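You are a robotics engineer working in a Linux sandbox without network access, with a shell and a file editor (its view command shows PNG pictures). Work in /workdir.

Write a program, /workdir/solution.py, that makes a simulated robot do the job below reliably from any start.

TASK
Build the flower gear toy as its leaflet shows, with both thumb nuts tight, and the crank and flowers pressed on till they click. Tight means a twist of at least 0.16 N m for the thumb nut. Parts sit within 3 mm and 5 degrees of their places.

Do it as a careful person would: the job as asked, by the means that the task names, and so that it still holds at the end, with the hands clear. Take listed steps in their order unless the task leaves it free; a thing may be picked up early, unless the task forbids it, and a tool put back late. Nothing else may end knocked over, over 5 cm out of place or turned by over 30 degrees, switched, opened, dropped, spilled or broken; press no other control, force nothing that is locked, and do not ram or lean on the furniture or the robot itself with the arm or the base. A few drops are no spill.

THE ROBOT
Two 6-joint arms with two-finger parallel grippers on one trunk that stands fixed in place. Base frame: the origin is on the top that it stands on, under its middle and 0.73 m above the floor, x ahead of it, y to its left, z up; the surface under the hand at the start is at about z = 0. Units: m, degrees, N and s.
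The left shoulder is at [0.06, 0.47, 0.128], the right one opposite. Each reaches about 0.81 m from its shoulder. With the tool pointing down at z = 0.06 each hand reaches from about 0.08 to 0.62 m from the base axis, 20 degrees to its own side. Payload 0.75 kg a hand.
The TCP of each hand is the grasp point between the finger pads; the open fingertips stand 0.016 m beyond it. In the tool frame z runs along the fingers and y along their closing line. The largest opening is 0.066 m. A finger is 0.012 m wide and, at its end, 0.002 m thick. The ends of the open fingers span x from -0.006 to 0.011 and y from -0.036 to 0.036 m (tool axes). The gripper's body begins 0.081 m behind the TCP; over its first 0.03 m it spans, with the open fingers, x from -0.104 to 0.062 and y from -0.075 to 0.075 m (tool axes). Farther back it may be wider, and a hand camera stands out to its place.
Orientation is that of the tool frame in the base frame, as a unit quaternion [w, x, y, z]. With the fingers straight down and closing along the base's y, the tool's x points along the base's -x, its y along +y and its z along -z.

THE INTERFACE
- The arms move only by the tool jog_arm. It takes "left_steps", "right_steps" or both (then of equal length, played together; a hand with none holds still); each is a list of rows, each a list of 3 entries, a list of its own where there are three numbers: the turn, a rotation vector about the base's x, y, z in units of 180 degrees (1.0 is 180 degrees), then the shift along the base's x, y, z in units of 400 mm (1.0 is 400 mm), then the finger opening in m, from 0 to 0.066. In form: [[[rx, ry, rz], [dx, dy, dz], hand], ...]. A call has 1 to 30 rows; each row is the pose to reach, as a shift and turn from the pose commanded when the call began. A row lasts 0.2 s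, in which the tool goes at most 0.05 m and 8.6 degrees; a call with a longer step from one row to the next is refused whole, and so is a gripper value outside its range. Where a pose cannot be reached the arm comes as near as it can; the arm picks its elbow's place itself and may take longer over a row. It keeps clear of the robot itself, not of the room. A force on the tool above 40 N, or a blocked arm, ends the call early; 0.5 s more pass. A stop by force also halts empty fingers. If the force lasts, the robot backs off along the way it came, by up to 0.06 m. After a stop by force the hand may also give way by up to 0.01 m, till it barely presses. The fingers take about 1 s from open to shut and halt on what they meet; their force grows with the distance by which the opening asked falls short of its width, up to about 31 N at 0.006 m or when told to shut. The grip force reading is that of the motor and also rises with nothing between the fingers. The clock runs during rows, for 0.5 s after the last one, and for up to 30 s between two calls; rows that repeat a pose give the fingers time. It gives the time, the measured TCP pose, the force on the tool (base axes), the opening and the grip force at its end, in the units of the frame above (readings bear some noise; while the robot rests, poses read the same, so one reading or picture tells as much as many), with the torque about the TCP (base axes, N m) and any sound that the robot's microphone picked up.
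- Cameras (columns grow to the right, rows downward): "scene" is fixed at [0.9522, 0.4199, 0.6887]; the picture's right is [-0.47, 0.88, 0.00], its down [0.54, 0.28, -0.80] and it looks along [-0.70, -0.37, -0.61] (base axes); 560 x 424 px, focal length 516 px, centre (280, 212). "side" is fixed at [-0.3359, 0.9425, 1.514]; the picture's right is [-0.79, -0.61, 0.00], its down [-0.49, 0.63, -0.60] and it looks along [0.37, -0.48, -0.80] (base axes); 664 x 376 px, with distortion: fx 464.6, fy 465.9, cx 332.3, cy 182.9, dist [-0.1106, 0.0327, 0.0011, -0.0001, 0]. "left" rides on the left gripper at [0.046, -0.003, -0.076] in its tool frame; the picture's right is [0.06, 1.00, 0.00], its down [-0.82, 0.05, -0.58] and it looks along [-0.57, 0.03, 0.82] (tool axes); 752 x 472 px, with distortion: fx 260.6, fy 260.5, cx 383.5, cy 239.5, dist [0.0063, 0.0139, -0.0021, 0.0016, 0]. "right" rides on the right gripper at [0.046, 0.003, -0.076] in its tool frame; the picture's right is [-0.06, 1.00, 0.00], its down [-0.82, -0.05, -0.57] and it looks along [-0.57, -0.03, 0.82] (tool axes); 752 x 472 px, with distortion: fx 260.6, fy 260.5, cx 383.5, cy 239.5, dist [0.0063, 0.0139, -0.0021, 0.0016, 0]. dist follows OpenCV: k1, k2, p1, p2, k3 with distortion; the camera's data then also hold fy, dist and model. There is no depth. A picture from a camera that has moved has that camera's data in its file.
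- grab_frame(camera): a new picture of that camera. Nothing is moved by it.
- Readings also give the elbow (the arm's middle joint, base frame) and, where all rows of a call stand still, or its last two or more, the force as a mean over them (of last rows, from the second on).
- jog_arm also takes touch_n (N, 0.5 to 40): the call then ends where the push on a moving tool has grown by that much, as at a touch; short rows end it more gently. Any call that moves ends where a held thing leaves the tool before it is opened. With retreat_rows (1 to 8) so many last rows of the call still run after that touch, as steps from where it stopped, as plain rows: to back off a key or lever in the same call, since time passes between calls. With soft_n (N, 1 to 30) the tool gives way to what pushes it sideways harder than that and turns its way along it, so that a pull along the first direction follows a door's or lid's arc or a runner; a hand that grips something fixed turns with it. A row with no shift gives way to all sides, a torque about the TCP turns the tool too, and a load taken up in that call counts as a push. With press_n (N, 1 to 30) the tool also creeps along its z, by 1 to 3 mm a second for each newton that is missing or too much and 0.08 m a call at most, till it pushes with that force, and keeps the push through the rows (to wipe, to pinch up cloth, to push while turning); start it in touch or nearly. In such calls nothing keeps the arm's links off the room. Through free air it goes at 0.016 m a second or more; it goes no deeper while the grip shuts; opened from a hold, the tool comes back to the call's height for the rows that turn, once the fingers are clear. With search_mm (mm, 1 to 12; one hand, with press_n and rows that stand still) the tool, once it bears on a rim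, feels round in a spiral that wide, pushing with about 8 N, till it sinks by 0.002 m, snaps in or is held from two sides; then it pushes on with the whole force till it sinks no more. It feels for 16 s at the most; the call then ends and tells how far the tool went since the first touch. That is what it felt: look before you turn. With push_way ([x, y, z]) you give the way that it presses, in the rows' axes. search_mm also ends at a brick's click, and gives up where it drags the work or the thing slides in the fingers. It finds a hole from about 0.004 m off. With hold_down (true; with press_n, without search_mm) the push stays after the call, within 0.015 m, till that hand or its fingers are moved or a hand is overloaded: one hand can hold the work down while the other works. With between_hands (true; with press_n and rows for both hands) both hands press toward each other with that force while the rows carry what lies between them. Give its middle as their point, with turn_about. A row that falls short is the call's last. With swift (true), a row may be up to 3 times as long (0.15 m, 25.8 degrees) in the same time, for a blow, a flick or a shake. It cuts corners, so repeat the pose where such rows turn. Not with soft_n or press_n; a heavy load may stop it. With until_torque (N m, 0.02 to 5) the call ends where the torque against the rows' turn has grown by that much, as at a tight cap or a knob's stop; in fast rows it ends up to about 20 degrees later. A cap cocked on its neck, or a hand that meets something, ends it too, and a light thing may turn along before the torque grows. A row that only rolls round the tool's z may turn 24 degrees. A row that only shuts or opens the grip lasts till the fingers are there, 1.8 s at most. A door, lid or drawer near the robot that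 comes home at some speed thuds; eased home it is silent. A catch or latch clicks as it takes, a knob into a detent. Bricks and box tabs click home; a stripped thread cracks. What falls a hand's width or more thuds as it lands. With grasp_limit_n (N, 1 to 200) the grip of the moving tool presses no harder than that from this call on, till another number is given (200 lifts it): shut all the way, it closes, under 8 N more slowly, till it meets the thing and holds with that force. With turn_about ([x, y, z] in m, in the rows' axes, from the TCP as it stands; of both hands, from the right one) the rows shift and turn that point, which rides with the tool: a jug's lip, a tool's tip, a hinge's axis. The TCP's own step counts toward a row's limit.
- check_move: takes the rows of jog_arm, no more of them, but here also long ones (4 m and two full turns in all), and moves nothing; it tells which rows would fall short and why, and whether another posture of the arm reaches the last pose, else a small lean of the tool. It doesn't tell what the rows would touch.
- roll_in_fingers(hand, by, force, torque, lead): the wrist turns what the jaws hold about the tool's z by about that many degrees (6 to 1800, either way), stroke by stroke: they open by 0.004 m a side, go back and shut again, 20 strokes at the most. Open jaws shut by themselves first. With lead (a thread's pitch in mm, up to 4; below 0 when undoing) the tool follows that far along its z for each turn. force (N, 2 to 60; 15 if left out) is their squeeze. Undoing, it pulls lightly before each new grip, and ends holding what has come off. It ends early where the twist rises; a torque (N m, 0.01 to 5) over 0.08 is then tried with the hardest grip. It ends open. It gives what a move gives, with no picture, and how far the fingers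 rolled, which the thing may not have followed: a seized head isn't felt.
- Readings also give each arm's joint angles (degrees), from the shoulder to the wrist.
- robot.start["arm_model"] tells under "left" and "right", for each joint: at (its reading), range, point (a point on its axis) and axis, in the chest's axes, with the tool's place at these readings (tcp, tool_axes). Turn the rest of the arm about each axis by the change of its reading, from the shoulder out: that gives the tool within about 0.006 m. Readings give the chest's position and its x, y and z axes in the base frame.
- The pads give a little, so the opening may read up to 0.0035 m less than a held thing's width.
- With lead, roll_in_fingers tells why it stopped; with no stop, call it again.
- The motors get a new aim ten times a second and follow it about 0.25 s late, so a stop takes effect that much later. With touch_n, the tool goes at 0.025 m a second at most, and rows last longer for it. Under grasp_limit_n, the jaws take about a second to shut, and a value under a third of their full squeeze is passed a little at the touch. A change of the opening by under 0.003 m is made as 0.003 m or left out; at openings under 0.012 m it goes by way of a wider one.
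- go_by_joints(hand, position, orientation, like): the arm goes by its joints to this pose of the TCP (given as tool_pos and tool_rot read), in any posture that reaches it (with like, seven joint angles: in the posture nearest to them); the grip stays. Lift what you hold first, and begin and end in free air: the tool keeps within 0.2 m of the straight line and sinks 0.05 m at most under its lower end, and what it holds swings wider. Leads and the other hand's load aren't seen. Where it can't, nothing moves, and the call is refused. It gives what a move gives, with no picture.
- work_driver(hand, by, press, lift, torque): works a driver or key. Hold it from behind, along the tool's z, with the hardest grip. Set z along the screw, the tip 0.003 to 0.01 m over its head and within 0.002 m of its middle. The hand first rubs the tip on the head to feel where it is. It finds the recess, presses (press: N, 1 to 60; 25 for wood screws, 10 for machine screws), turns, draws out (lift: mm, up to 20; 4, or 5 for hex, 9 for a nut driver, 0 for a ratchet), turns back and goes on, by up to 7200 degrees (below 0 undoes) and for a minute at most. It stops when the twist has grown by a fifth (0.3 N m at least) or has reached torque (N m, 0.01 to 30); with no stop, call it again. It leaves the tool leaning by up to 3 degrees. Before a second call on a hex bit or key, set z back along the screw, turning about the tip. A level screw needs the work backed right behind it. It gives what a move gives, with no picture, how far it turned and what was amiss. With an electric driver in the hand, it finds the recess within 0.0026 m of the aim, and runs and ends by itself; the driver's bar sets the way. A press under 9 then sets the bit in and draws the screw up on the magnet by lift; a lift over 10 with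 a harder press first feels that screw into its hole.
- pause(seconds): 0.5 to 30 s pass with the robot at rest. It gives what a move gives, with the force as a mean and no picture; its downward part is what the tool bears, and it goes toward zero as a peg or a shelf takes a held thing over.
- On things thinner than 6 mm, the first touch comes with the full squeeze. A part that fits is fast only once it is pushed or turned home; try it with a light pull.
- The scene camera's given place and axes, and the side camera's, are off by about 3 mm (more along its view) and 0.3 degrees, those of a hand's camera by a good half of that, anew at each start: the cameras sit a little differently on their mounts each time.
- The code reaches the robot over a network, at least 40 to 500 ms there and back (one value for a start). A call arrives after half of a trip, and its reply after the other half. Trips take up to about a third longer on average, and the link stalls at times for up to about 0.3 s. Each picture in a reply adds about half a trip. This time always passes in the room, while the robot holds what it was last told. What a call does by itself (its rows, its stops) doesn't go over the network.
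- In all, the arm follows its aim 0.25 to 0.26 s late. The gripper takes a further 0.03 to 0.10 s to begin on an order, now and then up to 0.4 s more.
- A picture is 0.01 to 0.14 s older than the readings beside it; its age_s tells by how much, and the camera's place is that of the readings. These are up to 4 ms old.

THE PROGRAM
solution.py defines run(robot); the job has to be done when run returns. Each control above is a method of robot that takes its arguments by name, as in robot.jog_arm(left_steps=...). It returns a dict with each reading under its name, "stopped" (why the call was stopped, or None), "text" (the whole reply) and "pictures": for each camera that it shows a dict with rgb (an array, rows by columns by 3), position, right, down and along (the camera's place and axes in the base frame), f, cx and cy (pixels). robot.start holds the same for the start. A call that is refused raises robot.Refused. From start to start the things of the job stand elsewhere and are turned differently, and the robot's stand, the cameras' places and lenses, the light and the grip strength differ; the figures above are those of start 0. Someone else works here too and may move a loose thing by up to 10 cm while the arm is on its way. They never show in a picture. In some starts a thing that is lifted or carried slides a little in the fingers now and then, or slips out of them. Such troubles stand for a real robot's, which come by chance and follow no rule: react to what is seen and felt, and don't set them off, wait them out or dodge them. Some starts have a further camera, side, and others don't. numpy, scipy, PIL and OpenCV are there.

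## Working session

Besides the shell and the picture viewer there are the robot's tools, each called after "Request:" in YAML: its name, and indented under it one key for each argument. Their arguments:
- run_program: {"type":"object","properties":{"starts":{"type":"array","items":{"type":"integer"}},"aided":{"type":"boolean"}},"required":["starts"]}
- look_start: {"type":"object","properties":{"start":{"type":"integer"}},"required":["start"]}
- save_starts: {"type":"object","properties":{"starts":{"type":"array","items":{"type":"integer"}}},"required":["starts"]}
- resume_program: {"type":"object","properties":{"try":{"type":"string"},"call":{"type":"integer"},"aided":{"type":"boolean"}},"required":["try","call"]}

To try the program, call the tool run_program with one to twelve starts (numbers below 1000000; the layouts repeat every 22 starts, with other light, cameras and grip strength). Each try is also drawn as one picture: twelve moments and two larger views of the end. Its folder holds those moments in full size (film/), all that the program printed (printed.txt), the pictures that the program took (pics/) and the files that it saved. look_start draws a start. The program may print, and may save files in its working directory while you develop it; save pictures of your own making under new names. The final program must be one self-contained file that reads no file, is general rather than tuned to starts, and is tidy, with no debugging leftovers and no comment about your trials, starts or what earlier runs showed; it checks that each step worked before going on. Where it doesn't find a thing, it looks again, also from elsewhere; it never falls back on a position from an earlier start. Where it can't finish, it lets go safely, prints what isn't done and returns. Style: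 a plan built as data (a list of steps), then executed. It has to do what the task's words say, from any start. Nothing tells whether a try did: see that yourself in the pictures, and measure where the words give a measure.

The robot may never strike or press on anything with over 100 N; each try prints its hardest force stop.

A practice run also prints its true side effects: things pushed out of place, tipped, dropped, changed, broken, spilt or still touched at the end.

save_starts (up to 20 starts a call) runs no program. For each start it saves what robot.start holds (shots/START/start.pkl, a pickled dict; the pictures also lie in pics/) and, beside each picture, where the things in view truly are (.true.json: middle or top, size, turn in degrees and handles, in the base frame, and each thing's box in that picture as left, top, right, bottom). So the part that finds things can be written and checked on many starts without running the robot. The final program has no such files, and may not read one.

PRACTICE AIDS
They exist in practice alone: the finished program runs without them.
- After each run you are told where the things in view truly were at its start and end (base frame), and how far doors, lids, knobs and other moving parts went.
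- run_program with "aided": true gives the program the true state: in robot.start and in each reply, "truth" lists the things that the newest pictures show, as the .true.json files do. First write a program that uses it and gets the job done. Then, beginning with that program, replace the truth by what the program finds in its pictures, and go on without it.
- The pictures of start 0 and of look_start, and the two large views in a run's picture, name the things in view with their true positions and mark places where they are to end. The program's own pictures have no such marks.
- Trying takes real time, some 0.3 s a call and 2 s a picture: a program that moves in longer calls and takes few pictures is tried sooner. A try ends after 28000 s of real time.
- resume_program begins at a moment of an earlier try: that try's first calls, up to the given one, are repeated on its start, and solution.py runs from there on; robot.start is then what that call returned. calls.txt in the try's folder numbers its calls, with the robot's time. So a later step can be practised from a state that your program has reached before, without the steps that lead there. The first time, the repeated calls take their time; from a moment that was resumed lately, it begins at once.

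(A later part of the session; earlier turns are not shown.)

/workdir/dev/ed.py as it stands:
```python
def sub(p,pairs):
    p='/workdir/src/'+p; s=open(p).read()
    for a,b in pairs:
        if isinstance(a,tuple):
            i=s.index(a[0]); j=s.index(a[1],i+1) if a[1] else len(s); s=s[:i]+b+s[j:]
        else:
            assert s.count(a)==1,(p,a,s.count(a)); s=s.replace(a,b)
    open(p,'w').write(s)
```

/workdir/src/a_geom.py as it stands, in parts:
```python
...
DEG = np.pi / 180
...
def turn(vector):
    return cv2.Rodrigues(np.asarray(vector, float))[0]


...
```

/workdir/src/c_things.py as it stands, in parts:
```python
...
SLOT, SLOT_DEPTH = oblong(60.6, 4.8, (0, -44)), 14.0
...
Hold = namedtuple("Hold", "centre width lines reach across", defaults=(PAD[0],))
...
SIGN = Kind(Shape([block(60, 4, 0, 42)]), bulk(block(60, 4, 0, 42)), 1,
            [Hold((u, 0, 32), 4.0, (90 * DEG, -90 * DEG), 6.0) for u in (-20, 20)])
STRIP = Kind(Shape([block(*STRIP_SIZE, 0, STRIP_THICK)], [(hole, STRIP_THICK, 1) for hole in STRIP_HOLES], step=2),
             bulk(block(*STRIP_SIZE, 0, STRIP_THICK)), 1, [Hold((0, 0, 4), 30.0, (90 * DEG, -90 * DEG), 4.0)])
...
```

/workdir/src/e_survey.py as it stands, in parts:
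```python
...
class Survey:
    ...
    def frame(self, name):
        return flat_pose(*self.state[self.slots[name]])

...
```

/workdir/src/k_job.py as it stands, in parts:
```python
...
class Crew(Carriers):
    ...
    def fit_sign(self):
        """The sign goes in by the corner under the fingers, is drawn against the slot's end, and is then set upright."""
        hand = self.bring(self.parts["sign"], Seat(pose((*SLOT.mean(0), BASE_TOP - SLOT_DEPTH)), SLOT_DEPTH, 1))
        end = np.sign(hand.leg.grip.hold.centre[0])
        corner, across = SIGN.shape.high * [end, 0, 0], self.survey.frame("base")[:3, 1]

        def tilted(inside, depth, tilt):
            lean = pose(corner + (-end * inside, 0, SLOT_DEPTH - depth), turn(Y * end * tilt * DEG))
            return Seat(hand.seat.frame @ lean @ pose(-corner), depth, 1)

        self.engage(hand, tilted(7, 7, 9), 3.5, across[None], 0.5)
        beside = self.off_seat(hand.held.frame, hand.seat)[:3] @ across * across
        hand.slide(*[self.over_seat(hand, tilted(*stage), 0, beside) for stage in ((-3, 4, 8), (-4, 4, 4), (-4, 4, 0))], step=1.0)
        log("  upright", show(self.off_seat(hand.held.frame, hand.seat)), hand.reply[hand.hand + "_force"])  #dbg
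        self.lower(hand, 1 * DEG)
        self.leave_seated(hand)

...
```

Request:
run_program:
  starts: [50,47,51,52]
  aided: true

```text
start 50: the program ran to its end; ended at 205 s after 98 calls; force stops 0; side effects: none; picture: runs/032_start50/film.png
truly, at the start (base frame, m): gear toy base middle [0.279, -0.013, 0.027], turned -88.0 degrees; green hub gear middle [0.287, 0.248, 0.034], turned -87.0 degrees; red hub gear middle [0.418, 0.403, 0.029], turned -100.0 degrees; steel axle middle [0.215, 0.289, 0.022], turned -87.0 degrees; yellow hub gear middle [0.224, 0.408, 0.034], turned 98.0 degrees; blue hub gear middle [0.373, 0.222, 0.034], turned -36.0 degrees; pink hub gear middle [0.374, 0.297, 0.034], turned -19.0 degrees; bridge strip middle [0.394, -0.013, 0.018], turned -95.0 degrees; gift sign middle [0.233, -0.397, 0.026], turned -92.0 degrees; green crank middle [0.328, -0.505, 0.008], turned 177.0 degrees; red flower middle [0.335, -0.371, 0.028], turned 179.0 degrees; yellow flower middle [0.333, -0.297, 0.028], turned -116.0 degrees; blue flower middle [0.273, -0.341, 0.028], turned -29.0 degrees; pink flower middle [0.314, -0.22, 0.028], turned -7.0 degrees; thumb nut middle [0.185, -0.117, 0.007], turned -167.0 degrees; thumb nut middle [0.361, -0.471, 0.012], turned 58.0 degrees
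truly, at the end (base frame, m): gear toy base middle [0.279, -0.013, 0.027], turned -88.0 degrees; green hub gear middle [0.287, 0.248, 0.034], turned -87.0 degrees; red hub gear middle [0.418, 0.403, 0.029], turned -100.0 degrees; steel axle middle [0.215, 0.289, 0.022], turned -87.0 degrees; yellow hub gear middle [0.224, 0.408, 0.034], turned 98.0 degrees; blue hub gear middle [0.373, 0.222, 0.034], turned -36.0 degrees; pink hub gear middle [0.374, 0.297, 0.034], turned -19.0 degrees; bridge strip middle [0.394, -0.013, 0.018], turned -95.0 degrees; gift sign middle [0.235, -0.014, 0.031], turned -88.0 degrees; green crank middle [0.328, -0.505, 0.008], turned 177.0 degrees; red flower middle [0.334, -0.371, 0.028], turned 179.0 degrees; yellow flower middle [0.332, -0.297, 0.028], turned -116.0 degrees; blue flower middle [0.272, -0.341, 0.028], turned -29.0 degrees; pink flower middle [0.314, -0.22, 0.028], turned -7.0 degrees; thumb nut middle [0.185, -0.117, 0.007], turned -167.0 degrees; thumb nut middle [0.361, -0.471, 0.012], turned 58.0 degrees

start 47: the program ran to its end; ended at 169 s after 104 calls; force stops 0; side effects: none; picture: runs/032_start47/film.png
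truly, at the start (base frame, m): gear toy base middle [0.293, 0.041, 0.027], turned -89.0 degrees; green hub gear middle [0.295, 0.295, 0.034], turned -90.0 degrees; red hub gear middle [0.43, 0.411, 0.031], turned 95.0 degrees; yellow hub gear middle [0.295, 0.385, 0.034], turned -56.0 degrees; blue hub gear middle [0.38, 0.265, 0.034], turned -39.0 degrees; pink hub gear middle [0.272, 0.456, 0.034], turned 37.0 degrees; bridge strip middle [0.399, 0.029, 0.018], turned -90.0 degrees; gift sign middle [0.235, -0.35, 0.026], turned -90.0 degrees; green crank middle [0.315, -0.197, 0.025], turned -4.0 degrees; red flower middle [0.486, -0.421, 0.011], turned -74.0 degrees; yellow flower middle [0.309, -0.355, 0.028], turned 102.0 degrees; blue flower middle [0.218, -0.427, 0.011], turned 73.0 degrees; pink flower middle [0.434, -0.145, 0.017], turned 172.0 degrees; thumb nut middle [0.176, -0.147, 0.007], turned 13.0 degrees; thumb nut middle [0.319, -0.246, 0.024], turned 166.0 degrees; bridge rest middle [0.399, 0.029, 0.007], turned -90.0 degrees
truly, at the end (base frame, m): gear toy base middle [0.293, 0.041, 0.027], turned -89.0 degrees; steel axle middle [0.225, 0.42, 0.022], turned -90.0 degrees; green hub gear middle [0.295, 0.295, 0.034], turned -90.0 degrees; red hub gear middle [0.43, 0.411, 0.031], turned 95.0 degrees; yellow hub gear middle [0.295, 0.385, 0.034], turned -56.0 degrees; blue hub gear middle [0.38, 0.265, 0.034], turned -39.0 degrees; pink hub gear middle [0.272, 0.456, 0.034], turned 37.0 degrees; bridge strip middle [0.399, 0.029, 0.018], turned -90.0 degrees; gift sign middle [0.234, -0.351, 0.026], turned -90.0 degrees; green crank middle [0.315, -0.198, 0.025], turned -4.0 degrees; red flower middle [0.486, -0.421, 0.011], turned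 -74.0 degrees; yellow flower middle [0.309, -0.355, 0.028], turned 102.0 degrees; blue flower middle [0.218, -0.427, 0.011], turned 73.0 degrees; pink flower middle [0.434, -0.145, 0.017], turned 172.0 degrees; thumb nut middle [0.176, -0.147, 0.007], turned 13.0 degrees; thumb nut middle [0.319, -0.246, 0.024], turned 166.0 degrees
fit sign: there is no free way to a place
fit sign: there is no free way to a place
fit sign: there is no free way to a place
fit sign: there is no free way to a place
fit sign: there is no free way to a place
fit sign: there is no free way to a place
fit sign: there is no free way to a place
GAVE UP at 19 fit_sign []

start 51: the program ran to its end; ended at 164 s after 88 calls; force stops 0; side effects: none; picture: runs/032_start51/film.png
truly, at the start (base frame, m): gear toy base middle [0.28, -0.033, 0.027], turned -86.0 degrees; steel axle middle [0.233, 0.368, 0.022], turned -93.0 degrees; green hub gear middle [0.202, 0.419, 0.028], turned 71.0 degrees; red hub gear middle [0.404, 0.386, 0.034], turned 42.0 degrees; yellow hub gear middle [0.278, 0.312, 0.034], turned 178.0 degrees; blue hub gear middle [0.325, 0.198, 0.034], turned 128.0 degrees; pink hub gear middle [0.379, 0.292, 0.034], turned 122.0 degrees; bridge strip middle [0.4, -0.025, 0.018], turned -90.0 degrees; gift sign middle [0.235, -0.4, 0.026], turned -90.0 degrees; green crank middle [0.422, -0.409, 0.015], turned -88.0 degrees; red flower middle [0.187, -0.347, 0.013], turned 105.0 degrees; yellow flower middle [0.316, -0.444, 0.028], turned -115.0 degrees; blue flower middle [0.29, -0.364, 0.028], turned -176.0 degrees; pink flower middle [0.285, -0.246, 0.028], turned -139.0 degrees; thumb nut middle [0.174, -0.018, 0.007], turned 107.0 degrees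; thumb nut middle [0.407, -0.271, 0.024], turned -33.0 degrees
truly, at the end (base frame, m): gear toy base middle [0.28, -0.032, 0.027], turned -86.0 degrees; steel axle middle [0.233, 0.368, 0.022], turned -93.0 degrees; green hub gear middle [0.202, 0.419, 0.028], turned 71.0 degrees; steel axle middle [0.231, 0.328, 0.022], turned -93.0 degrees; red hub gear middle [0.404, 0.386, 0.034], turned 42.0 degrees; steel axle middle [0.228, 0.288, 0.022], turned -93.0 degrees; yellow hub gear middle [0.278, 0.312, 0.034], turned 178.0 degrees; steel axle middle [0.226, 0.248, 0.022], turned -93.0 degrees; blue hub gear middle [0.325, 0.198, 0.034], turned 128.0 degrees; pink hub gear middle [0.379, 0.292, 0.034], turned 122.0 degrees; bridge strip middle [0.4, -0.025, 0.018], turned -90.0 degrees; gift sign middle [0.236, -0.036, 0.031], turned -86.0 degrees; green crank middle [0.421, -0.409, 0.014], turned -90.0 degrees; red flower middle [0.186, -0.35, 0.013], turned 105.0 degrees; yellow flower middle [0.314, -0.444, 0.028], turned -115.0 degrees; blue flower middle [0.289, -0.364, 0.028], turned -176.0 degrees

start 52: the program ran to its end; ended at 179 s after 91 calls; force stops 0; side effects: none; picture: runs/032_start52/film.png
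truly, at the start (base frame, m): gear toy base middle [0.278, -0.04, 0.027], turned -92.0 degrees; steel axle middle [0.225, 0.37, 0.022], turned -90.0 degrees; green hub gear middle [0.282, 0.245, 0.034], turned -67.0 degrees; steel axle middle [0.225, 0.33, 0.022], turned -90.0 degrees; red hub gear middle [0.39, 0.391, 0.034], turned 154.0 degrees; steel axle middle [0.225, 0.29, 0.022], turned -90.0 degrees; yellow hub gear middle [0.301, 0.353, 0.034], turned -179.0 degrees; blue hub gear middle [0.397, 0.16, 0.031], turned -162.0 degrees; pink hub gear middle [0.385, 0.29, 0.034], turned -22.0 degrees; bridge strip middle [0.403, -0.041, 0.018], turned -91.0 degrees; gift sign middle [0.235, -0.4, 0.026], turned -90.0 degrees; green crank middle [0.245, -0.471, 0.015], turned 68.0 degrees; red flower middle [0.296, -0.334, 0.028], turned 149.0 degrees; yellow flower middle [0.371, -0.238, 0.028], turned 75.0 degrees; blue flower middle [0.229, -0.333, 0.028], turned -50.0 degrees; pink flower middle [0.46, -0.455, 0.011], turned -55.0 degrees
truly, at the end (base frame, m): gear toy base middle [0.278, -0.039, 0.027], turned -92.0 degrees; steel axle middle [0.225, 0.37, 0.022], turned -90.0 degrees; green hub gear middle [0.282, 0.245, 0.034], turned -67.0 degrees; red hub gear middle [0.39, 0.391, 0.034], turned 154.0 degrees; yellow hub gear middle [0.301, 0.353, 0.034], turned -179.0 degrees; blue hub gear middle [0.397, 0.16, 0.031], turned -162.0 degrees; pink hub gear middle [0.385, 0.29, 0.034], turned -22.0 degrees; bridge strip middle [0.403, -0.041, 0.018], turned -91.0 degrees; gift sign middle [0.234, -0.038, 0.031], turned -92.0 degrees; green crank middle [0.245, -0.471, 0.015], turned 68.0 degrees; red flower middle [0.295, -0.334, 0.028], turned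 149.0 degrees; yellow flower middle [0.37, -0.238, 0.028], turned 75.0 degrees; blue flower middle [0.228, -0.333, 0.028], turned -51.0 degrees; pink flower middle [0.46, -0.455, 0.011], turned -55.0 degrees; thumb nut middle [0.178, -0.056, 0.007], turned 101.0 degrees; thumb nut middle [0.286, -0.269, 0.024], turned -54.0 degrees
```

```bash
cd /workdir; for s in 50 47 51 52; do echo == $s; awk '/STEP 19/,0' runs/032_start$s/log.txt | grep -v "^  look" | head -24 | cut -c1-170; done
```

```text
== 50
STEP 19 fit_sign [] call 64 t 131.5 real 141 cpu 23
  plan 5.7 1 legs, checks 2
 leg right hold 4.0 from [ 235.06 -396.32    5.  ] tilt0 yaw89 to [232.7  -13.61  10.  ] tilt0 yaw92 (17.0, 12.0)
  before 0.78 [ 0.64 -0.15  0.05  0.06 -0.86  0.01]
  grasp [ 0.15  0.96  0.9  -0.1   0.27  0.04] width 3.0 4.0
  peck [-0. -0.] [-1.16 -1.16  5.79 -0.11 -0.05  0.17] [-1.2, -3.2, 10.5]
  peck [-0. -0.] [ 0.97 -1.15  5.85 -0.31 -0.21 -0.19] [-4.5, -10.7, 8.7]
  peck [-0. -0.] [-1.72  0.5   5.87 -0.07  0.13 -0.28] [-4.9, -11.2, 8.9]
  peck [-0. -0.] [-0.67 -2.88 -2.26 -0.77  0.36 -0.24] [-1.2, -5.8, 2.3]
  upright [-0.01  0.74  9.27 -0.47  0.1  -0.11] [4.7, 13.7, -1.5]
  down [-0.46  0.02 -1.34  0.04  0.08  0.29] [-2.6, -9.9, 6.7]
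  seated 0.69 [ 0.17  0.39 -0.75  0.77 -0.57  0.57]
  inspected 0.82 [-0.12 -0.61 -1.29 -1.21  0.67 -0.44]
END call 98 real 219 cpu 25 MB 201
== 47
STEP 19 fit_sign [] call 64 t 105.4 real 121 cpu 24
  plan 5.6 1 legs, checks 2
 leg right hold 4.0 from [ 231.49 -351.71    5.  ] tilt0 yaw89 to [249.31  38.57  10.  ] tilt0 yaw90 (17.0, 12.0)
  before 0.78 [ 0.29 -0.06 -0.2  -0.5  -0.59  0.11]
  grasp [ 0.12  0.69  1.08 -0.14  0.18 -0.02] width 2.9 4.0
TROUBLE fit_sign () call 70 there is no free way to a place 
TROUBLE fit_sign () call 75 there is no free way to a place 
TROUBLE fit_sign () call 79 there is no free way to a place 
TROUBLE fit_sign () call 83 there is no free way to a place 
TROUBLE fit_sign () call 87 there is no free way to a place 
TROUBLE fit_sign () call 91 there is no free way to a place 
TROUBLE fit_sign () call 95 there is no free way to a place 
GAVE UP
  laid at -3.5182463158466817 [-0.4, -1.5, 3.2]
  lies 0.33 [ 0.47  1.78 -0.44  0.43  0.21  0.33]
END call 104 real 184 cpu 26 MB 209
== 51
STEP 19 fit_sign [] call 58 t 88.3 real 107 cpu 21
  plan 5.7 1 legs, checks 2
 leg right hold 4.0 from [ 239.26 -402.13    5.  ] tilt0 yaw90 to [239.01 -38.03  10.  ] tilt0 yaw94 (17.0, 12.0)
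  before 0.78 [-0.12  0.62 -0.53  0.52  0.18  0.04]
  grasp [ 0.54  0.86  0.67 -0.06  0.12  0.  ] width 2.9 4.0
  peck [-0. -0.] [-0.67 -1.45  6.77 -0.11 -0.08 -0.03] [0.5, 2.4, 15.6]
  peck [0.3  0.02] [-0.43 -1.03  6.81 -0.18  0.07 -0.04] [1.2, 2.7, 16.6]
  peck [0.3  0.02] [ 0.02 -2.34 -1.79 -0.99  0.24  0.09] [-3.5, -9.5, 1.1]
  upright [ 0.49  0.23  8.51 -0.37  0.2  -0.04] [4.0, 10.5, -1.3]
  down [-0.1  -0.21 -0.5   0.15 -0.2   0.07] [-2.2, -3.6, 9.9]
  seated 0.62 [-0.06 -0.19 -0.49  0.09 -0.16  0.06]
  inspected 0.75 [-1.17 -0.57 -0.89 -1.32  2.07 -0.7 ]
END call 88 real 182 cpu 23 MB 200
== 52
STEP 19 fit_sign [] call 58 t 93.8 real 118 cpu 23
  plan 5.7 1 legs, checks 2
 leg right hold 4.0 from [ 236.   -400.39    5.  ] tilt0 yaw90 to [234.29 -38.96  10.  ] tilt0 yaw88 (17.0, 12.0)
  before 0.84 [ 0.62  0.21 -0.11 -1.04 -1.04 -0.1 ]
  grasp [ 0.37 -0.07 -0.13 -0.07 -0.07 -0.09] width 2.9 4.0
  peck [-0.  0.] [-0.42 -0.36  6.87  0.05 -0.07  0.21] [-2.2, -4.0, 11.8]
  peck [ 0.3  -0.01] [-0.86 -0.07  6.85  0.02  0.1   0.12] [-1.3, -2.7, 12.8]
  peck [ 0.6  -0.02] [-0.84 -1.96  7.25 -0.42  0.1   0.12] [-5.5, -13.3, 13.5]
  peck [ 0.6  -0.02] [ 0.68 -1.97 -1.58 -0.68  0.04 -0.2 ] [-1.9, -5.5, 3.2]
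  upright [ 1.18  0.81  9.13 -0.73  0.01 -0.1 ] [3.8, 12.6, -1.1]
  down [ 0.34  0.84 -0.2   0.15 -0.    0.09] [-2.5, -3.3, 7.0]
  seated 0.63 [-0.07  0.22 -1.02  0.36  0.13  0.06]
  inspected 0.81 [-1.15 -0.26 -1.17 -0.73  2.44 -0.4 ]
END call 91 real 201 cpu 24 MB 201
```

```bash
cd /workdir/dev; python3 - <<'E'
from ed import sub
sub('c_things.py',[('1,\n            [Hold((u, 0, 32), 4.0, (90 * DEG, -90 * DEG), 6.0) for u in (-20, 20)])','1, [Hold((20, 0, 32), 4.0, (90 * DEG, -90 * DEG), 6.0)])')])
sub('k_job.py',[('''        end = np.sign(hand.leg.grip.hold.centre[0])
        corner, across = SIGN.shape.high * [end, 0, 0], self.survey.frame("base")[:3, 1]
''','''        corner, across = SIGN.shape.high * X, self.survey.frame("base")[:3, 1]
'''),('(-end * inside, 0, SLOT_DEPTH - depth), turn(Y * end * tilt * DEG))','(-inside, 0, SLOT_DEPTH - depth), turn(Y * tilt * DEG))')])
E
cd ..; python3 dev/build.py; rm -rf runs/0[01]*/pics runs/02*/pics; du -sh runs/031_start45/*
```

```text
2141 lines
16K	runs/031_start45/calls.txt
3.1M	runs/031_start45/film
1.5M	runs/031_start45/film.png
1.3M	runs/031_start45/log.pkl
32K	runs/031_start45/log.txt
71M	runs/031_start45/pics
4.0K	runs/031_start45/printed.txt
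22M	runs/031_start45/snaps
104K	runs/031_start45/solution.py
40K	runs/031_start45/state00.pkl
44K	runs/031_start45/state01.pkl
44K	runs/031_start45/state02.pkl
48K	runs/031_start45/state03.pkl
48K	runs/031_start45/state04.pkl
48K	runs/031_start45/state05.pkl
48K	runs/031_start45/state06.pkl
48K	runs/031_start45/state07.pkl
48K	runs/031_start45/state08.pkl
48K	runs/031_start45/state09.pkl
52K	runs/031_start45/state10.pkl
52K	runs/031_start45/state11.pkl
52K	runs/031_start45/state12.pkl
52K	runs/031_start45/state13.pkl
52K	runs/031_start45/state14.pkl
56K	runs/031_start45/state15.pkl
56K	runs/031_start45/state16.pkl
56K	runs/031_start45/state17.pkl
56K	runs/031_start45/state18.pkl
56K	runs/031_start45/state19.pkl
56K	runs/031_start45/state20.pkl
60K	runs/031_start45/state21.pkl
60K	runs/031_start45/state22.pkl
```

Request:
run_program:
  starts: [66,70,51,52,53,54,55,56]
  aided: true

```text
start 66: the program ran to its end; ended at 794 s after 489 calls; force stops 0; side effects: none; picture: runs/033_start66/film.png
truly, at the start (base frame, m): gear toy base middle [0.283, -0.021, 0.027], turned -92.0 degrees; steel axle middle [0.225, 0.37, 0.022], turned -90.0 degrees; green hub gear middle [0.282, 0.22, 0.034], turned 115.0 degrees; steel axle middle [0.225, 0.33, 0.022], turned -90.0 degrees; red hub gear middle [0.41, 0.419, 0.031], turned -84.0 degrees; steel axle middle [0.225, 0.29, 0.022], turned -90.0 degrees; yellow hub gear middle [0.32, 0.391, 0.034], turned -133.0 degrees; steel axle middle [0.225, 0.25, 0.022], turned -90.0 degrees; blue hub gear middle [0.38, 0.215, 0.034], turned -39.0 degrees; steel axle middle [0.225, 0.21, 0.022], turned -90.0 degrees; pink hub gear middle [0.376, 0.305, 0.034], turned -134.0 degrees; bridge strip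 middle [0.403, -0.043, 0.018], turned -89.0 degrees; gift sign middle [0.235, -0.4, 0.026], turned -90.0 degrees; green crank middle [0.282, -0.345, 0.025], turned -24.0 degrees; red flower middle [0.328, -0.25, 0.028], turned -172.0 degrees; yellow flower middle [0.412, -0.294, 0.028], turned -161.0 degrees
truly, at the end (base frame, m): gear toy base middle [0.283, -0.021, 0.027], turned -92.0 degrees; steel axle middle [0.299, 0.073, 0.027], turned -78.0 degrees; green hub gear middle [0.281, 0.221, 0.034], turned 115.0 degrees; steel axle middle [0.297, 0.021, 0.027], turned -61.0 degrees; red hub gear middle [0.297, 0.02, 0.041], turned 178.0 degrees; steel axle middle [0.295, -0.027, 0.027], turned -62.0 degrees; yellow hub gear middle [0.32, 0.392, 0.034], turned -134.0 degrees; steel axle middle [0.307, -0.072, 0.027], turned 70.0 degrees; blue hub gear middle [0.298, -0.061, 0.046], turned -31.0 degrees; steel axle middle [0.292, -0.115, 0.027], turned -82.0 degrees; pink hub gear middle [0.376, 0.305, 0.034], turned -135.0 degrees; bridge strip middle [0.403, -0.043, 0.018], turned -89.0 degrees; gift sign middle [0.235, -0.4, 0.026], turned -90.0 degrees; green crank middle [0.282, -0.345, 0.025], turned -24.0 degrees; red flower middle [0.328, -0.25, 0.028], turned -172.0 degrees; yellow flower middle [0.412, -0.294, 0.028], turned -161.0 degrees
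fit gear blue: the blue gear is not to be seen in its place
fit gear blue: the blue gear is not to be seen in its place
fit gear blue: the blue gear is not to be seen in its place
fit gear blue: the blue gear is not right in its place
fit gear blue: the blue gear is not to be seen in its place
fit gear blue: the blue gear is not to be seen in its place
fit gear blue: the blue gear is not to be seen in its place
GAVE UP at 7 fit_gear ['blue']

start 70: the program ran to its end; ended at 712 s after 432 calls; force stops 0; side effects: none; picture: runs/033_start70/film.png
truly, at the start (base frame, m): gear toy base middle [0.28, -0.025, 0.027], turned -90.0 degrees; green hub gear middle [0.284, 0.193, 0.034], turned -45.0 degrees; red hub gear middle [0.379, 0.354, 0.034], turned -70.0 degrees; yellow hub gear middle [0.277, 0.353, 0.034], turned -143.0 degrees; blue hub gear middle [0.403, 0.179, 0.034], turned 98.0 degrees; pink hub gear middle [0.387, 0.279, 0.034], turned -19.0 degrees; bridge strip middle [0.403, -0.043, 0.018], turned -90.0 degrees; gift sign middle [0.235, -0.4, 0.026], turned -90.0 degrees; green crank middle [0.289, -0.449, 0.025], turned -10.0 degrees; red flower middle [0.368, -0.238, 0.028], turned 2.0 degrees; yellow flower middle [0.373, -0.515, 0.011], turned -119.0 degrees; blue flower middle [0.187, -0.42, 0.015], turned -67.0 degrees; pink flower middle [0.433, -0.292, 0.015], turned 21.0 degrees; thumb nut middle [0.247, -0.199, 0.014], turned -163.0 degrees; thumb nut middle [0.274, -0.326, 0.024], turned -65.0 degrees; bridge rest middle [0.403, -0.043, 0.007], turned -90.0 degrees
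truly, at the end (base frame, m): 
fit nut left: the left nut is not where it was
fit nut left: the left nut cannot be grasped
fit nut left: the left nut cannot be grasped
fit nut left: the left nut cannot be grasped
fit nut left: the left nut cannot be grasped
fit nut left: the left nut cannot be grasped
fit nut left: the left nut cannot be grasped
GAVE UP at 13 fit_nut ['left']

start 51: the program ran to its end; ended at 1204 s after 645 calls; force stops 0; side effects: none; picture: runs/033_start51/film.png
truly, at the start (base frame, m): gear toy base middle [0.28, -0.033, 0.027], turned -86.0 degrees; steel axle middle [0.233, 0.368, 0.022], turned -93.0 degrees; green hub gear middle [0.202, 0.419, 0.028], turned 71.0 degrees; red hub gear middle [0.404, 0.386, 0.034], turned 42.0 degrees; yellow hub gear middle [0.278, 0.312, 0.034], turned 178.0 degrees; blue hub gear middle [0.325, 0.198, 0.034], turned 128.0 degrees; pink hub gear middle [0.379, 0.292, 0.034], turned 122.0 degrees; bridge strip middle [0.4, -0.025, 0.018], turned -90.0 degrees; gift sign middle [0.235, -0.4, 0.026], turned -90.0 degrees; green crank middle [0.422, -0.409, 0.015], turned -88.0 degrees; red flower middle [0.187, -0.347, 0.013], turned 105.0 degrees; yellow flower middle [0.316, -0.444, 0.028], turned -115.0 degrees; blue flower middle [0.29, -0.364, 0.028], turned -176.0 degrees; pink flower middle [0.285, -0.246, 0.028], turned -139.0 degrees; thumb nut middle [0.174, -0.018, 0.007], turned 107.0 degrees; thumb nut middle [0.407, -0.271, 0.024], turned -33.0 degrees
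truly, at the end (base frame, m): gear toy base middle [0.273, -0.029, 0.027], turned -87.0 degrees; green hub gear middle [0.279, 0.065, 0.041], turned 103.0 degrees; red hub gear middle [0.282, 0.014, 0.041], turned 42.0 degrees; yellow hub gear middle [0.285, -0.035, 0.041], turned -164.0 degrees; blue hub gear middle [0.287, -0.08, 0.041], turned 154.0 degrees; pink hub gear middle [0.29, -0.123, 0.041], turned 111.0 degrees; bridge strip middle [0.284, -0.029, 0.041], turned -87.0 degrees; gift sign middle [0.228, -0.032, 0.031], turned -87.0 degrees; green crank middle [0.277, 0.071, 0.068], turned 106.0 degrees; red flower middle [0.282, 0.014, 0.06], turned 139.0 degrees; yellow flower middle [0.285, -0.035, 0.06], turned -101.0 degrees; blue flower middle [0.287, -0.08, 0.06], turned -160.0 degrees; pink flower middle [0.29, -0.123, 0.06], turned -131.0 degrees; thumb nut middle [0.276, 0.112, 0.051], turned -125.0 degrees; thumb nut middle [0.293, -0.168, 0.051], turned 106.0 degrees; flower board middle [0.308, -0.34, 0.012], turned -90.0 degrees
fit gear blue: the blue gear is not where it was
fit cap crank: the base is not where it was

start 52: the program ran to its end; ended at 1300 s after 667 calls; force stops 0; side effects: none; picture: runs/033_start52/film.png
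truly, at the start (base frame, m): gear toy base middle [0.278, -0.04, 0.027], turned -92.0 degrees; steel axle middle [0.225, 0.37, 0.022], turned -90.0 degrees; green hub gear middle [0.282, 0.245, 0.034], turned -67.0 degrees; steel axle middle [0.225, 0.33, 0.022], turned -90.0 degrees; red hub gear middle [0.39, 0.391, 0.034], turned 154.0 degrees; steel axle middle [0.225, 0.29, 0.022], turned -90.0 degrees; yellow hub gear middle [0.301, 0.353, 0.034], turned -179.0 degrees; blue hub gear middle [0.397, 0.16, 0.031], turned -162.0 degrees; pink hub gear middle [0.385, 0.29, 0.034], turned -22.0 degrees; bridge strip middle [0.403, -0.041, 0.018], turned -91.0 degrees; gift sign middle [0.235, -0.4, 0.026], turned -90.0 degrees; green crank middle [0.245, -0.471, 0.015], turned 68.0 degrees; red flower middle [0.296, -0.334, 0.028], turned 149.0 degrees; yellow flower middle [0.371, -0.238, 0.028], turned 75.0 degrees; blue flower middle [0.229, -0.333, 0.028], turned -50.0 degrees; pink flower middle [0.46, -0.455, 0.011], turned -55.0 degrees
truly, at the end (base frame, m): gear toy base middle [0.272, -0.032, 0.027], turned -94.0 degrees; green hub gear middle [0.29, 0.06, 0.041], turned -55.0 degrees; red hub gear middle [0.287, 0.009, 0.041], turned 141.0 degrees; yellow hub gear middle [0.283, -0.04, 0.041], turned -169.0 degrees; blue hub gear middle [0.28, -0.085, 0.041], turned -113.0 degrees; pink hub gear middle [0.277, -0.128, 0.041], turned -76.0 degrees; bridge strip middle [0.284, -0.034, 0.041], turned -94.0 degrees; gift sign middle [0.228, -0.029, 0.031], turned -94.0 degrees; green crank middle [0.284, 0.062, 0.068], turned 163.0 degrees; red flower middle [0.287, 0.009, 0.06], turned 131.0 degrees; yellow flower middle [0.283, -0.04, 0.06],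 turned 71.0 degrees; blue flower middle [0.28, -0.085, 0.06], turned -109.0 degrees; pink flower middle [0.277, -0.128, 0.06], turned -64.0 degrees; thumb nut middle [0.294, 0.107, 0.051], turned -179.0 degrees; thumb nut middle [0.274, -0.173, 0.051], turned 38.0 degrees; flower board middle [0.31, -0.34, 0.012], turned -90.0 degrees
fit gear pink: there is no free way to a place
fit gear pink: the pink gear does not go into its place

start 53: the program ran to its end; ended at 1095 s after 606 calls; force stops 0; side effects: none; picture: runs/033_start53/film.png
truly, at the start (base frame, m): gear toy base middle [0.277, -0.037, 0.027], turned -94.0 degrees; green hub gear middle [0.295, 0.245, 0.034], turned -90.0 degrees; red hub gear middle [0.393, 0.38, 0.034], turned -111.0 degrees; yellow hub gear middle [0.273, 0.366, 0.034], turned -21.0 degrees; blue hub gear middle [0.374, 0.187, 0.034], turned 22.0 degrees; pink hub gear middle [0.408, 0.263, 0.034], turned 117.0 degrees; bridge strip middle [0.4, -0.025, 0.018], turned -90.0 degrees; gift sign middle [0.238, -0.4, 0.026], turned -92.0 degrees; green crank middle [0.295, -0.322, 0.025], turned -179.0 degrees; red flower middle [0.417, -0.215, 0.016], turned -129.0 degrees; yellow flower middle [0.361, -0.346, 0.028], turned 175.0 degrees; blue flower middle [0.499, -0.437, 0.011], turned 89.0 degrees; pink flower middle [0.297, -0.243, 0.028], turned -43.0 degrees; thumb nut middle [0.165, -0.299, 0.007], turned 68.0 degrees; thumb nut middle [0.328, -0.392, 0.024], turned 159.0 degrees; bridge rest middle [0.4, -0.025, 0.007], turned -90.0 degrees
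truly, at the end (base frame, m): gear toy base middle [0.251, -0.037, 0.027], turned -90.0 degrees; green hub gear middle [0.263, 0.058, 0.041], turned -53.0 degrees; red hub gear middle [0.263, 0.006, 0.041], turned -108.0 degrees; yellow hub gear middle [0.263, -0.042, 0.041], turned -15.0 degrees; blue hub gear middle [0.263, -0.088, 0.041], turned 29.0 degrees; pink hub gear middle [0.262, -0.131, 0.041], turned 108.0 degrees; bridge strip middle [0.262, -0.037, 0.041], turned -90.0 degrees; gift sign middle [0.207, -0.036, 0.031], turned -90.0 degrees; green crank middle [0.261, 0.064, 0.068], turned 104.0 degrees; red flower middle [0.263, 0.006, 0.06], turned -151.0 degrees; yellow flower middle [0.263, -0.042, 0.06], turned 135.0 degrees; blue flower middle [0.263, -0.088, 0.06], turned 15.0 degrees; pink flower middle [0.262, -0.131, 0.06], turned -15.0 degrees; thumb nut middle [0.263, 0.104, 0.051], turned -149.0 degrees; thumb nut middle [0.263, -0.177, 0.051], turned -40.0 degrees; flower board middle [0.315, -0.343, 0.012], turned -93.0 degrees

start 54: the program ran to its end; ended at 1104 s after 656 calls; force stops 0; side effects: none; picture: runs/033_start54/film.png
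truly, at the start (base frame, m): gear toy base middle [0.278, -0.036, 0.027], turned -94.0 degrees; green hub gear middle [0.295, 0.245, 0.034], turned -90.0 degrees; red hub gear middle [0.38, 0.365, 0.034], turned -73.0 degrees; yellow hub gear middle [0.295, 0.335, 0.034], turned -56.0 degrees; blue hub gear middle [0.407, 0.158, 0.03], turned -35.0 degrees; pink hub gear middle [0.438, 0.233, 0.024], turned -153.0 degrees; bridge strip middle [0.4, -0.025, 0.018], turned -90.0 degrees; gift sign middle [0.235, -0.4, 0.026], turned -90.0 degrees; green crank middle [0.33, -0.349, 0.025], turned 91.0 degrees; red flower middle [0.333, -0.421, 0.028], turned -127.0 degrees; yellow flower middle [0.437, -0.438, 0.013], turned 20.0 degrees; blue flower middle [0.203, -0.375, 0.028], turned 92.0 degrees; pink flower middle [0.327, -0.286, 0.028], turned -62.0 degrees; thumb nut middle [0.169, -0.3, 0.007], turned -150.0 degrees; thumb nut middle [0.269, -0.372, 0.024], turned 174.0 degrees; bridge rest middle [0.4, -0.025, 0.007], turned -90.0 degrees
truly, at the end (base frame, m): gear toy base middle [0.266, -0.039, 0.027], turned -93.0 degrees; green hub gear middle [0.283, 0.054, 0.041], turned -79.0 degrees; red hub gear middle [0.28, 0.002, 0.041], turned -77.0 degrees; yellow hub gear middle [0.277, -0.046, 0.041], turned -46.0 degrees; blue hub gear middle [0.275, -0.092, 0.041], turned 6.0 degrees; pink hub gear middle [0.272, -0.135, 0.041], turned 35.0 degrees; bridge strip middle [0.277, -0.04, 0.041], turned -93.0 degrees; gift sign middle [0.221, -0.037, 0.031], turned -93.0 degrees; green crank middle [0.282, 0.06, 0.068], turned 100.0 degrees; red flower middle [0.28, 0.002, 0.06], turned -168.0 degrees; yellow flower middle [0.277, -0.046, 0.06], turned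 26.0 degrees; blue flower middle [0.275, -0.092, 0.06], turned 71.0 degrees; pink flower middle [0.272, -0.135, 0.06], turned -18.0 degrees; thumb nut middle [0.285, 0.1, 0.051], turned 26.0 degrees; thumb nut middle [0.27, -0.18, 0.051], turned -42.0 degrees; flower board middle [0.309, -0.34, 0.012], turned -90.0 degrees
fit cap red flower: the red flower is not where it was

start 55: the program ran to its end; ended at 1178 s after 657 calls; force stops 0; side effects: none; picture: runs/033_start55/film.png
truly, at the start (base frame, m): gear toy base middle [0.281, -0.026, 0.027], turned -87.0 degrees; steel axle middle [0.238, 0.369, 0.022], turned -94.0 degrees; green hub gear middle [0.298, 0.191, 0.034], turned 177.0 degrees; steel axle middle [0.235, 0.329, 0.022], turned -94.0 degrees; red hub gear middle [0.392, 0.354, 0.034], turned -77.0 degrees; yellow hub gear middle [0.286, 0.362, 0.034], turned -102.0 degrees; blue hub gear middle [0.382, 0.204, 0.034], turned -43.0 degrees; pink hub gear middle [0.392, 0.279, 0.034], turned -26.0 degrees; bridge strip middle [0.401, -0.044, 0.018], turned -94.0 degrees; gift sign middle [0.223, -0.405, 0.026], turned -87.0 degrees; green crank middle [0.325, -0.362, 0.025], turned -60.0 degrees; red flower middle [0.275, -0.355, 0.028], turned -84.0 degrees; yellow flower middle [0.406, -0.438, 0.028], turned -22.0 degrees; blue flower middle [0.283, -0.429, 0.028], turned -115.0 degrees; pink flower middle [0.378, -0.316, 0.028], turned -69.0 degrees; thumb nut middle [0.173, 0.006, 0.007], turned -100.0 degrees
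truly, at the end (base frame, m): gear toy base middle [0.283, -0.023, 0.027], turned -91.0 degrees; green hub gear middle [0.297, 0.07, 0.041], turned -155.0 degrees; red hub gear middle [0.296, 0.018, 0.041], turned -73.0 degrees; yellow hub gear middle [0.295, -0.03, 0.041], turned -107.0 degrees; blue hub gear middle [0.294, -0.076, 0.041], turned -31.0 degrees; pink hub gear middle [0.293, -0.118, 0.041], turned -37.0 degrees; bridge strip middle [0.295, -0.024, 0.041], turned -91.0 degrees; gift sign middle [0.223, -0.405, 0.026], turned -87.0 degrees; green crank middle [0.296, 0.077, 0.068], turned 101.0 degrees; red flower middle [0.296, 0.018, 0.06], turned -106.0 degrees; yellow flower middle [0.295, -0.03, 0.06], turned 14.0 degrees; blue flower middle [0.294, -0.076, 0.06], turned -106.0 degrees; pink flower middle [0.293, -0.118, 0.06], turned -76.0 degrees; thumb nut middle [0.298, 0.117, 0.051], turned 21.0 degrees; thumb nut middle [0.292, -0.164, 0.051], turned 80.0 degrees; flower board middle [0.295, -0.341, 0.012], turned -87.0 degrees
fit sign: the sign cannot be grasped
fit sign: the sign cannot be grasped
fit sign: the sign cannot be grasped
fit sign: the sign cannot be grasped
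fit sign: the sign cannot be grasped
fit sign: the sign cannot be grasped
fit sign: the sign cannot be grasped
GAVE UP at 19 fit_sign []

start 56: the program ran to its end; ended at 1391 s after 798 calls; force stops 0; side effects: none; picture: runs/033_start56/film.png
truly, at the start (base frame, m): gear toy base middle [0.28, -0.025, 0.027], turned -90.0 degrees; green hub gear middle [0.276, 0.18, 0.034], turned 169.0 degrees; red hub gear middle [0.377, 0.355, 0.034], turned -73.0 degrees; yellow hub gear middle [0.292, 0.325, 0.034], turned -57.0 degrees; blue hub gear middle [0.407, 0.197, 0.034], turned 65.0 degrees; pink hub gear middle [0.298, 0.456, 0.011], turned 117.0 degrees; bridge strip middle [0.391, -0.023, 0.018], turned -90.0 degrees; gift sign middle [0.235, -0.4, 0.026], turned -90.0 degrees; green crank middle [0.286, -0.443, 0.025], turned -156.0 degrees; red flower middle [0.376, -0.207, 0.015], turned 174.0 degrees; yellow flower middle [0.303, -0.291, 0.028], turned -62.0 degrees; blue flower middle [0.3, -0.376, 0.028], turned 24.0 degrees; pink flower middle [0.18, -0.432, 0.016], turned 86.0 degrees; thumb nut middle [0.212, -0.229, 0.024], turned -64.0 degrees; thumb nut middle [0.407, -0.271, 0.024], turned 17.0 degrees; bridge rest middle [0.391, -0.023, 0.007], turned -90.0 degrees
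truly, at the end (base frame, m): gear toy base middle [0.266, -0.027, 0.027], turned -90.0 degrees; green hub gear middle [0.279, 0.068, 0.041], turned -154.0 degrees; red hub gear middle [0.278, 0.016, 0.041], turned -72.0 degrees; yellow hub gear middle [0.278, -0.033, 0.041], turned -44.0 degrees; blue hub gear middle [0.278, -0.079, 0.041], turned 90.0 degrees; pink hub gear middle [0.278, -0.121, 0.041], turned 0.0 degrees; bridge strip middle [0.278, -0.027, 0.041], turned -90.0 degrees; gift sign middle [0.223, -0.027, 0.031], turned -90.0 degrees; green crank middle [0.277, 0.074, 0.068], turned 104.0 degrees; red flower middle [0.278, 0.016, 0.06], turned 90.0 degrees; yellow flower middle [0.278, -0.033, 0.06], turned -91.0 degrees; blue flower middle [0.278, -0.079, 0.06], turned 15.0 degrees; pink flower middle [0.278, -0.121, 0.06], turned 61.0 degrees; thumb nut middle [0.279, 0.113, 0.051], turned 86.0 degrees; thumb nut middle [0.278, -0.167, 0.051], turned 167.0 degrees; flower board middle [0.308, -0.34, 0.012], turned -90.0 degrees
fit cap crank: the base is not where it was
fit cap crank: the base is not where it was
```

```bash
cd /workdir; awk '/STEP 4 /,/STEP 5 /' runs/033_start66/log.txt | cut -c1-170; awk '/STEP 7 /,0' runs/033_start66/log.txt | grep -v "^  look" | head -50 | cut -c1-170
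```

```text
STEP 4 fit_axle ['blue'] call 104 t 173.8 real 216 cpu 24
  plan 4.7 1 legs, checks 2
 leg left hold 6.0 from [229.37 253.09   5.  ] tilt9 yaw-44 to [301.04 -69.49  10.  ] tilt9 yaw-16 (19.0, 14.0)
  look 38 {'base': True, 'gear b': True, 'strip': True} 1.5
  before 0.50 [-0.21  0.47 -0.03  0.35 -0.27  0.04]
  grasp [ 1.68  0.66 -0.63  0.09  0.11 -0.01] width 4.4 6.0
  look 39 {'base': True, 'flower': True, 'strip': True} 3.3
  look 40 {'base': True, 'flower': True, 'strip': True} 0.5
  peck [-0. -0.] [ 0.57 -1.27 12.89 -0.31 -0.1   0.05] [-3.0, 8.8, 7.2]
  look 41 {'base': True, 'flower': True, 'strip': True} 0.8
  peck [-0.   0.3] [ 0.21 -0.52 12.88 -0.25 -0.15 -0.02] [-5.5, 14.5, 2.0]
  look 42 {'base': True, 'flower': True, 'strip': True} 1.4
  peck [-0.3  0.3] [-0.61  1.41 13.21 -0.22 -0.18  0.17] [-1.5, 4.1, 5.3]
  look 43 {'base': True, 'flower': True, 'strip': True} 5.9
  peck [-0.   0.3] [ 1.26 -0.4  12.25 -0.38 -0.33 -0.16] [3.5, -9.5, 13.2]
  look 44 {'base': True, 'flower': True, 'strip': True} 1.0
  peck [-0.3  0.3] [-2.15  0.23 12.36 -0.15  0.13  0.08] [-6.4, 15.4, 6.6]
  look 45 {'base': True, 'flower': True, 'strip': True} 0.3
  peck [-0.3  0.3] [ 0.79  0.63 12.08 -0.13 -0.31  0.13] [2.8, -5.8, 11.7]
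  look 46 {'base': True, 'flower': True, 'strip': True} 0.2
  peck [-0.6 -0. ] [-0.89  0.29 11.91 -0.05 -0.22 -0.16] [1.7, -3.9, 11.2]
  look 47 {'base': True, 'flower': True, 'strip': True} 2.1
  peck [-0.6 -0.6] [-0.58 -0.12 11.61 -0.23 -0.28  0.08] [-3.7, 10.0, 6.4]
  look 48 {'base': True, 'flower': True, 'strip': True} 1.9
  peck [-0.9 -1.2] [ 0.5  -1.39 10.51 -0.29 -0.07 -0.  ] [0.2, 1.6, 8.7]
  bear [ 0.43 -1.34 10.49 -0.28  0.22  0.08] [-4.2, 11.1, 6.1]
  look 49 {'base': True, 'flower': True, 'strip': True} 1.0
  peck [0.9 1.2] [ 1.04  1.37  9.8   0.07 -0.22  0.27] [-3.8, 10.3, 5.4]
  bear [ 1.05  1.67  9.74  0.08 -0.06  0.32] [-2.5, 6.9, 6.2]
  look 50 {'base': True, 'flower': True, 'strip': True} 4.2
  peck [-1.2 -1.2] [-2.01 -0.71  9.65  0.1   0.14 -0.18] [-1.3, 3.5, 6.8]
  bear [-2.05 -0.58  9.63  0.2   0.45  0.03] [-3.6, 10.2, 6.2]
  look 51 {'base': True, 'flower': True, 'strip': True} 1.3
  peck [-0.9 -1.5] [-0.71 -0.92  9.7   0.16 -0.1   0.06] [0.7, -2.8, 8.5]
  bear [-0.74 -0.79  9.65  0.1   0.1   0.16] [0.9, -2.2, 9.0]
  look 52 {'base': True, 'flower': True, 'strip': True} 0.7
  peck [1.5 0.6] [-0.56  0.66  9.49 -0.08  0.13 -0.11] [-3.1, 10.1, 4.4]
  bear [-0.69  1.19  9.41 -0.11  0.34  0.09] [-1.6, 4.7, 5.8]
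  look 53 {'base': True, 'flower': True, 'strip': True} 0.5
  peck [1.8 0.3] [ 2.47 -0.22  8.81 -0.15  0.05  0.16] [3.3, -6.5, 8.8]
  down [ 5.55 -1.32  6.63 -0.61 -0.61  0.06] [-4.3, 14.2, 10.1]
  down [ 5.51 -1.52  6.61 -0.46 -0.32 -0.06] [-4.6, 12.2, 8.4]
  down [ 4.83 -2.83  6.25 -0.37 -0.37 -0.14] [0.3, -1.5, 10.3]
  down [ 6.79 -4.09  4.01 -0.73 -0.52  0.28] [-2.2, 7.0, 5.2]
  look 54 {'base': True, 'flower': True, 'strip': True} 0.9
  seated 0.34 [ 0.69  1.67  0.43  1.3  -0.23  0.06]
STEP 5 fit_axle ['pink'] call 168 t 280.3 real 349 cpu 27
STEP 7 fit_gear ['blue'] call 203 t 342.8 real 428 cpu 29
  plan 4.7 1 legs, checks 2
 leg left hold 14.0 from [384.7  219.21  16.83] tilt10 yaw-28 to [301.14 -69.69  24.  ] tilt9 yaw-21 (27.0, 22.0)
  before 0.66 [-0.62  0.54  1.18 -0.12  0.04 -0.07]
  grasp [ 1.03 -1.28  0.78 -0.05  0.23  0.09] width 13.0 14.0
  held 0.67 [-0.22  0.02 -0.27  0.2  -0.08  0.23]
  held 0.64 [-0.    0.02  0.02 -0.12  0.01 -0.01]
  peck [-0. -0.] [0.05 0.92 9.91 0.53 0.13 0.27] [-1.4, 4.8, 1.1]
  down [-0.9  -3.25  6.32 -1.05 -0.4  -0.16] [1.6, -5.4, 11.2]
  down [-1.56 -5.98  6.26 -0.91 -0.27 -0.14] [-2.2, 4.3, 7.9]
  down [-1.59 -8.54  6.15 -0.83 -0.41  0.11] [0.6, -1.2, 9.2]
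  down [-1.68 -9.92  6.26 -0.88 -0.47  0.05] [-5.2, 13.4, 6.5]
  seated 0.07 [ 0.71 -0.03 -1.32 -0.18 -0.48 -0.59]
  inspected 0.15 [-0.89 -0.08  7.19  8.37 -2.76 -0.12]
TROUBLE fit_gear ('blue',) call 227 the blue gear is not to be seen in its place 
spot [294. -70.  30.] 0.72 blue gear (array([298.73, -81.26,  46.77]), 11)
  plan 4.2 1 legs, checks 2
 leg right hold 14.0 from [299.65 -78.25  30.06] tilt10 yaw58 to [300.97 -69.67  24.  ] tilt0 yaw18 (27.0, 22.0)
  before 0.68 [-0.09 -0.25  0.17  0.43 -0.26 -0.13]
  grasp [-0.05  0.37  0.15 -0.07  0.24 -0.27] width 13.0 14.0
  held 0.68 [-0.06 -0.06 -0.14 -0.05  0.19 -0.18]
  held 0.67 [ 0.02 -0.   -0.02 -0.05  0.1   0.03]
  peck [-0. -0.] [-1.6  -2.4   9.87 -0.83  0.72  0.24] [-2.6, -5.7, 0.5]
  down [ 0.56  2.29  5.43  0.91 -0.45  0.29] [3.8, 5.3, 17.1]
  down [ 1.41  4.59  5.49  0.6  -0.3   0.08] [-3.8, -5.6, 8.9]
  down [ 1.68  5.91  5.33  0.81 -0.39  0.03] [-3.6, -4.7, 14.8]
  down [ 2.71  6.43  5.36  0.87 -0.45  0.01] [3.1, 5.5, 16.0]
  seated 0.16 [ 0.46 -0.28 -0.73 -2.21 -2.38 -0.35]
  inspected 0.21 [ 0.56  0.28  0.55 -0.35 -0.58 10.86]
TROUBLE fit_gear ('blue',) call 270 the blue gear is not to be seen in its place 
spot [302. -50.  30.] 0.64 blue gear (array([303.27, -62.82,  45.68]), 9)
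  plan 4.2 1 legs, checks 2
 leg right hold 14.0 from [302.37 -65.27  28.89] tilt8 yaw58 to [300.74 -69.52  24.  ] tilt0 yaw18 (27.0, 22.0)
  before 0.67 [ 0.02 -0.07  0.55 -0.07 -0.04 -0.02]
  grasp [ 0.78 -0.2  -0.23  0.02  0.38  0.15] width 13.0 14.0
  held 0.69 [-0.33  0.02 -0.83 -0.24  0.1  -0.09]
  held 0.67 [ 0.01  0.01  0.05 -0.07  0.01 -0.01]
  peck [-0. -0.] [-0.57 -2.2  10.5  -0.71  0.33  0.21] [-2.5, -3.8, 0.3]
  down [ 1.14  1.73  5.59  1.01 -0.43 -0.22] [-0.2, -0.3, 15.2]
  down [ 2.43  4.71  5.64  0.61 -0.61  0.2 ] [-1.2, -2.9, 11.9]
  down [ 2.51  6.36  5.35  0.85 -0.31 -0.08] [-3.5, -4.8, 14.3]
  down [ 1.88  7.25  4.37  0.69 -0.37 -0.11] [-2.9, -3.3, 14.5]
  seated 0.11 [ 1.2   0.11 -1.97  1.   -0.97  0.34]
  inspected 0.19 [-0.05 -0.05  7.18 -8.93 -2.62 -0.12]
TROUBLE fit_gear ('blue',) call 313 the blue gear is not to be seen in its place 
spot [290. -62.  30.] 0.64 blue gear (array([301.54, -61.26,  45.08]), 8)
  plan 4.2 1 legs, checks 2
 leg right hold 14.0 from [301.33 -63.53  28.24] tilt7 yaw80 to [300.76 -69.51  24.  ] tilt0 yaw8 (27.0, 22.0)
  before 0.65 [ 0.05 -0.12  0.59 -0.07 -0.05 -0.02]
  grasp [ 0.58  0.93  0.78 -0.25  0.16  0.09] width 12.7 14.0
```

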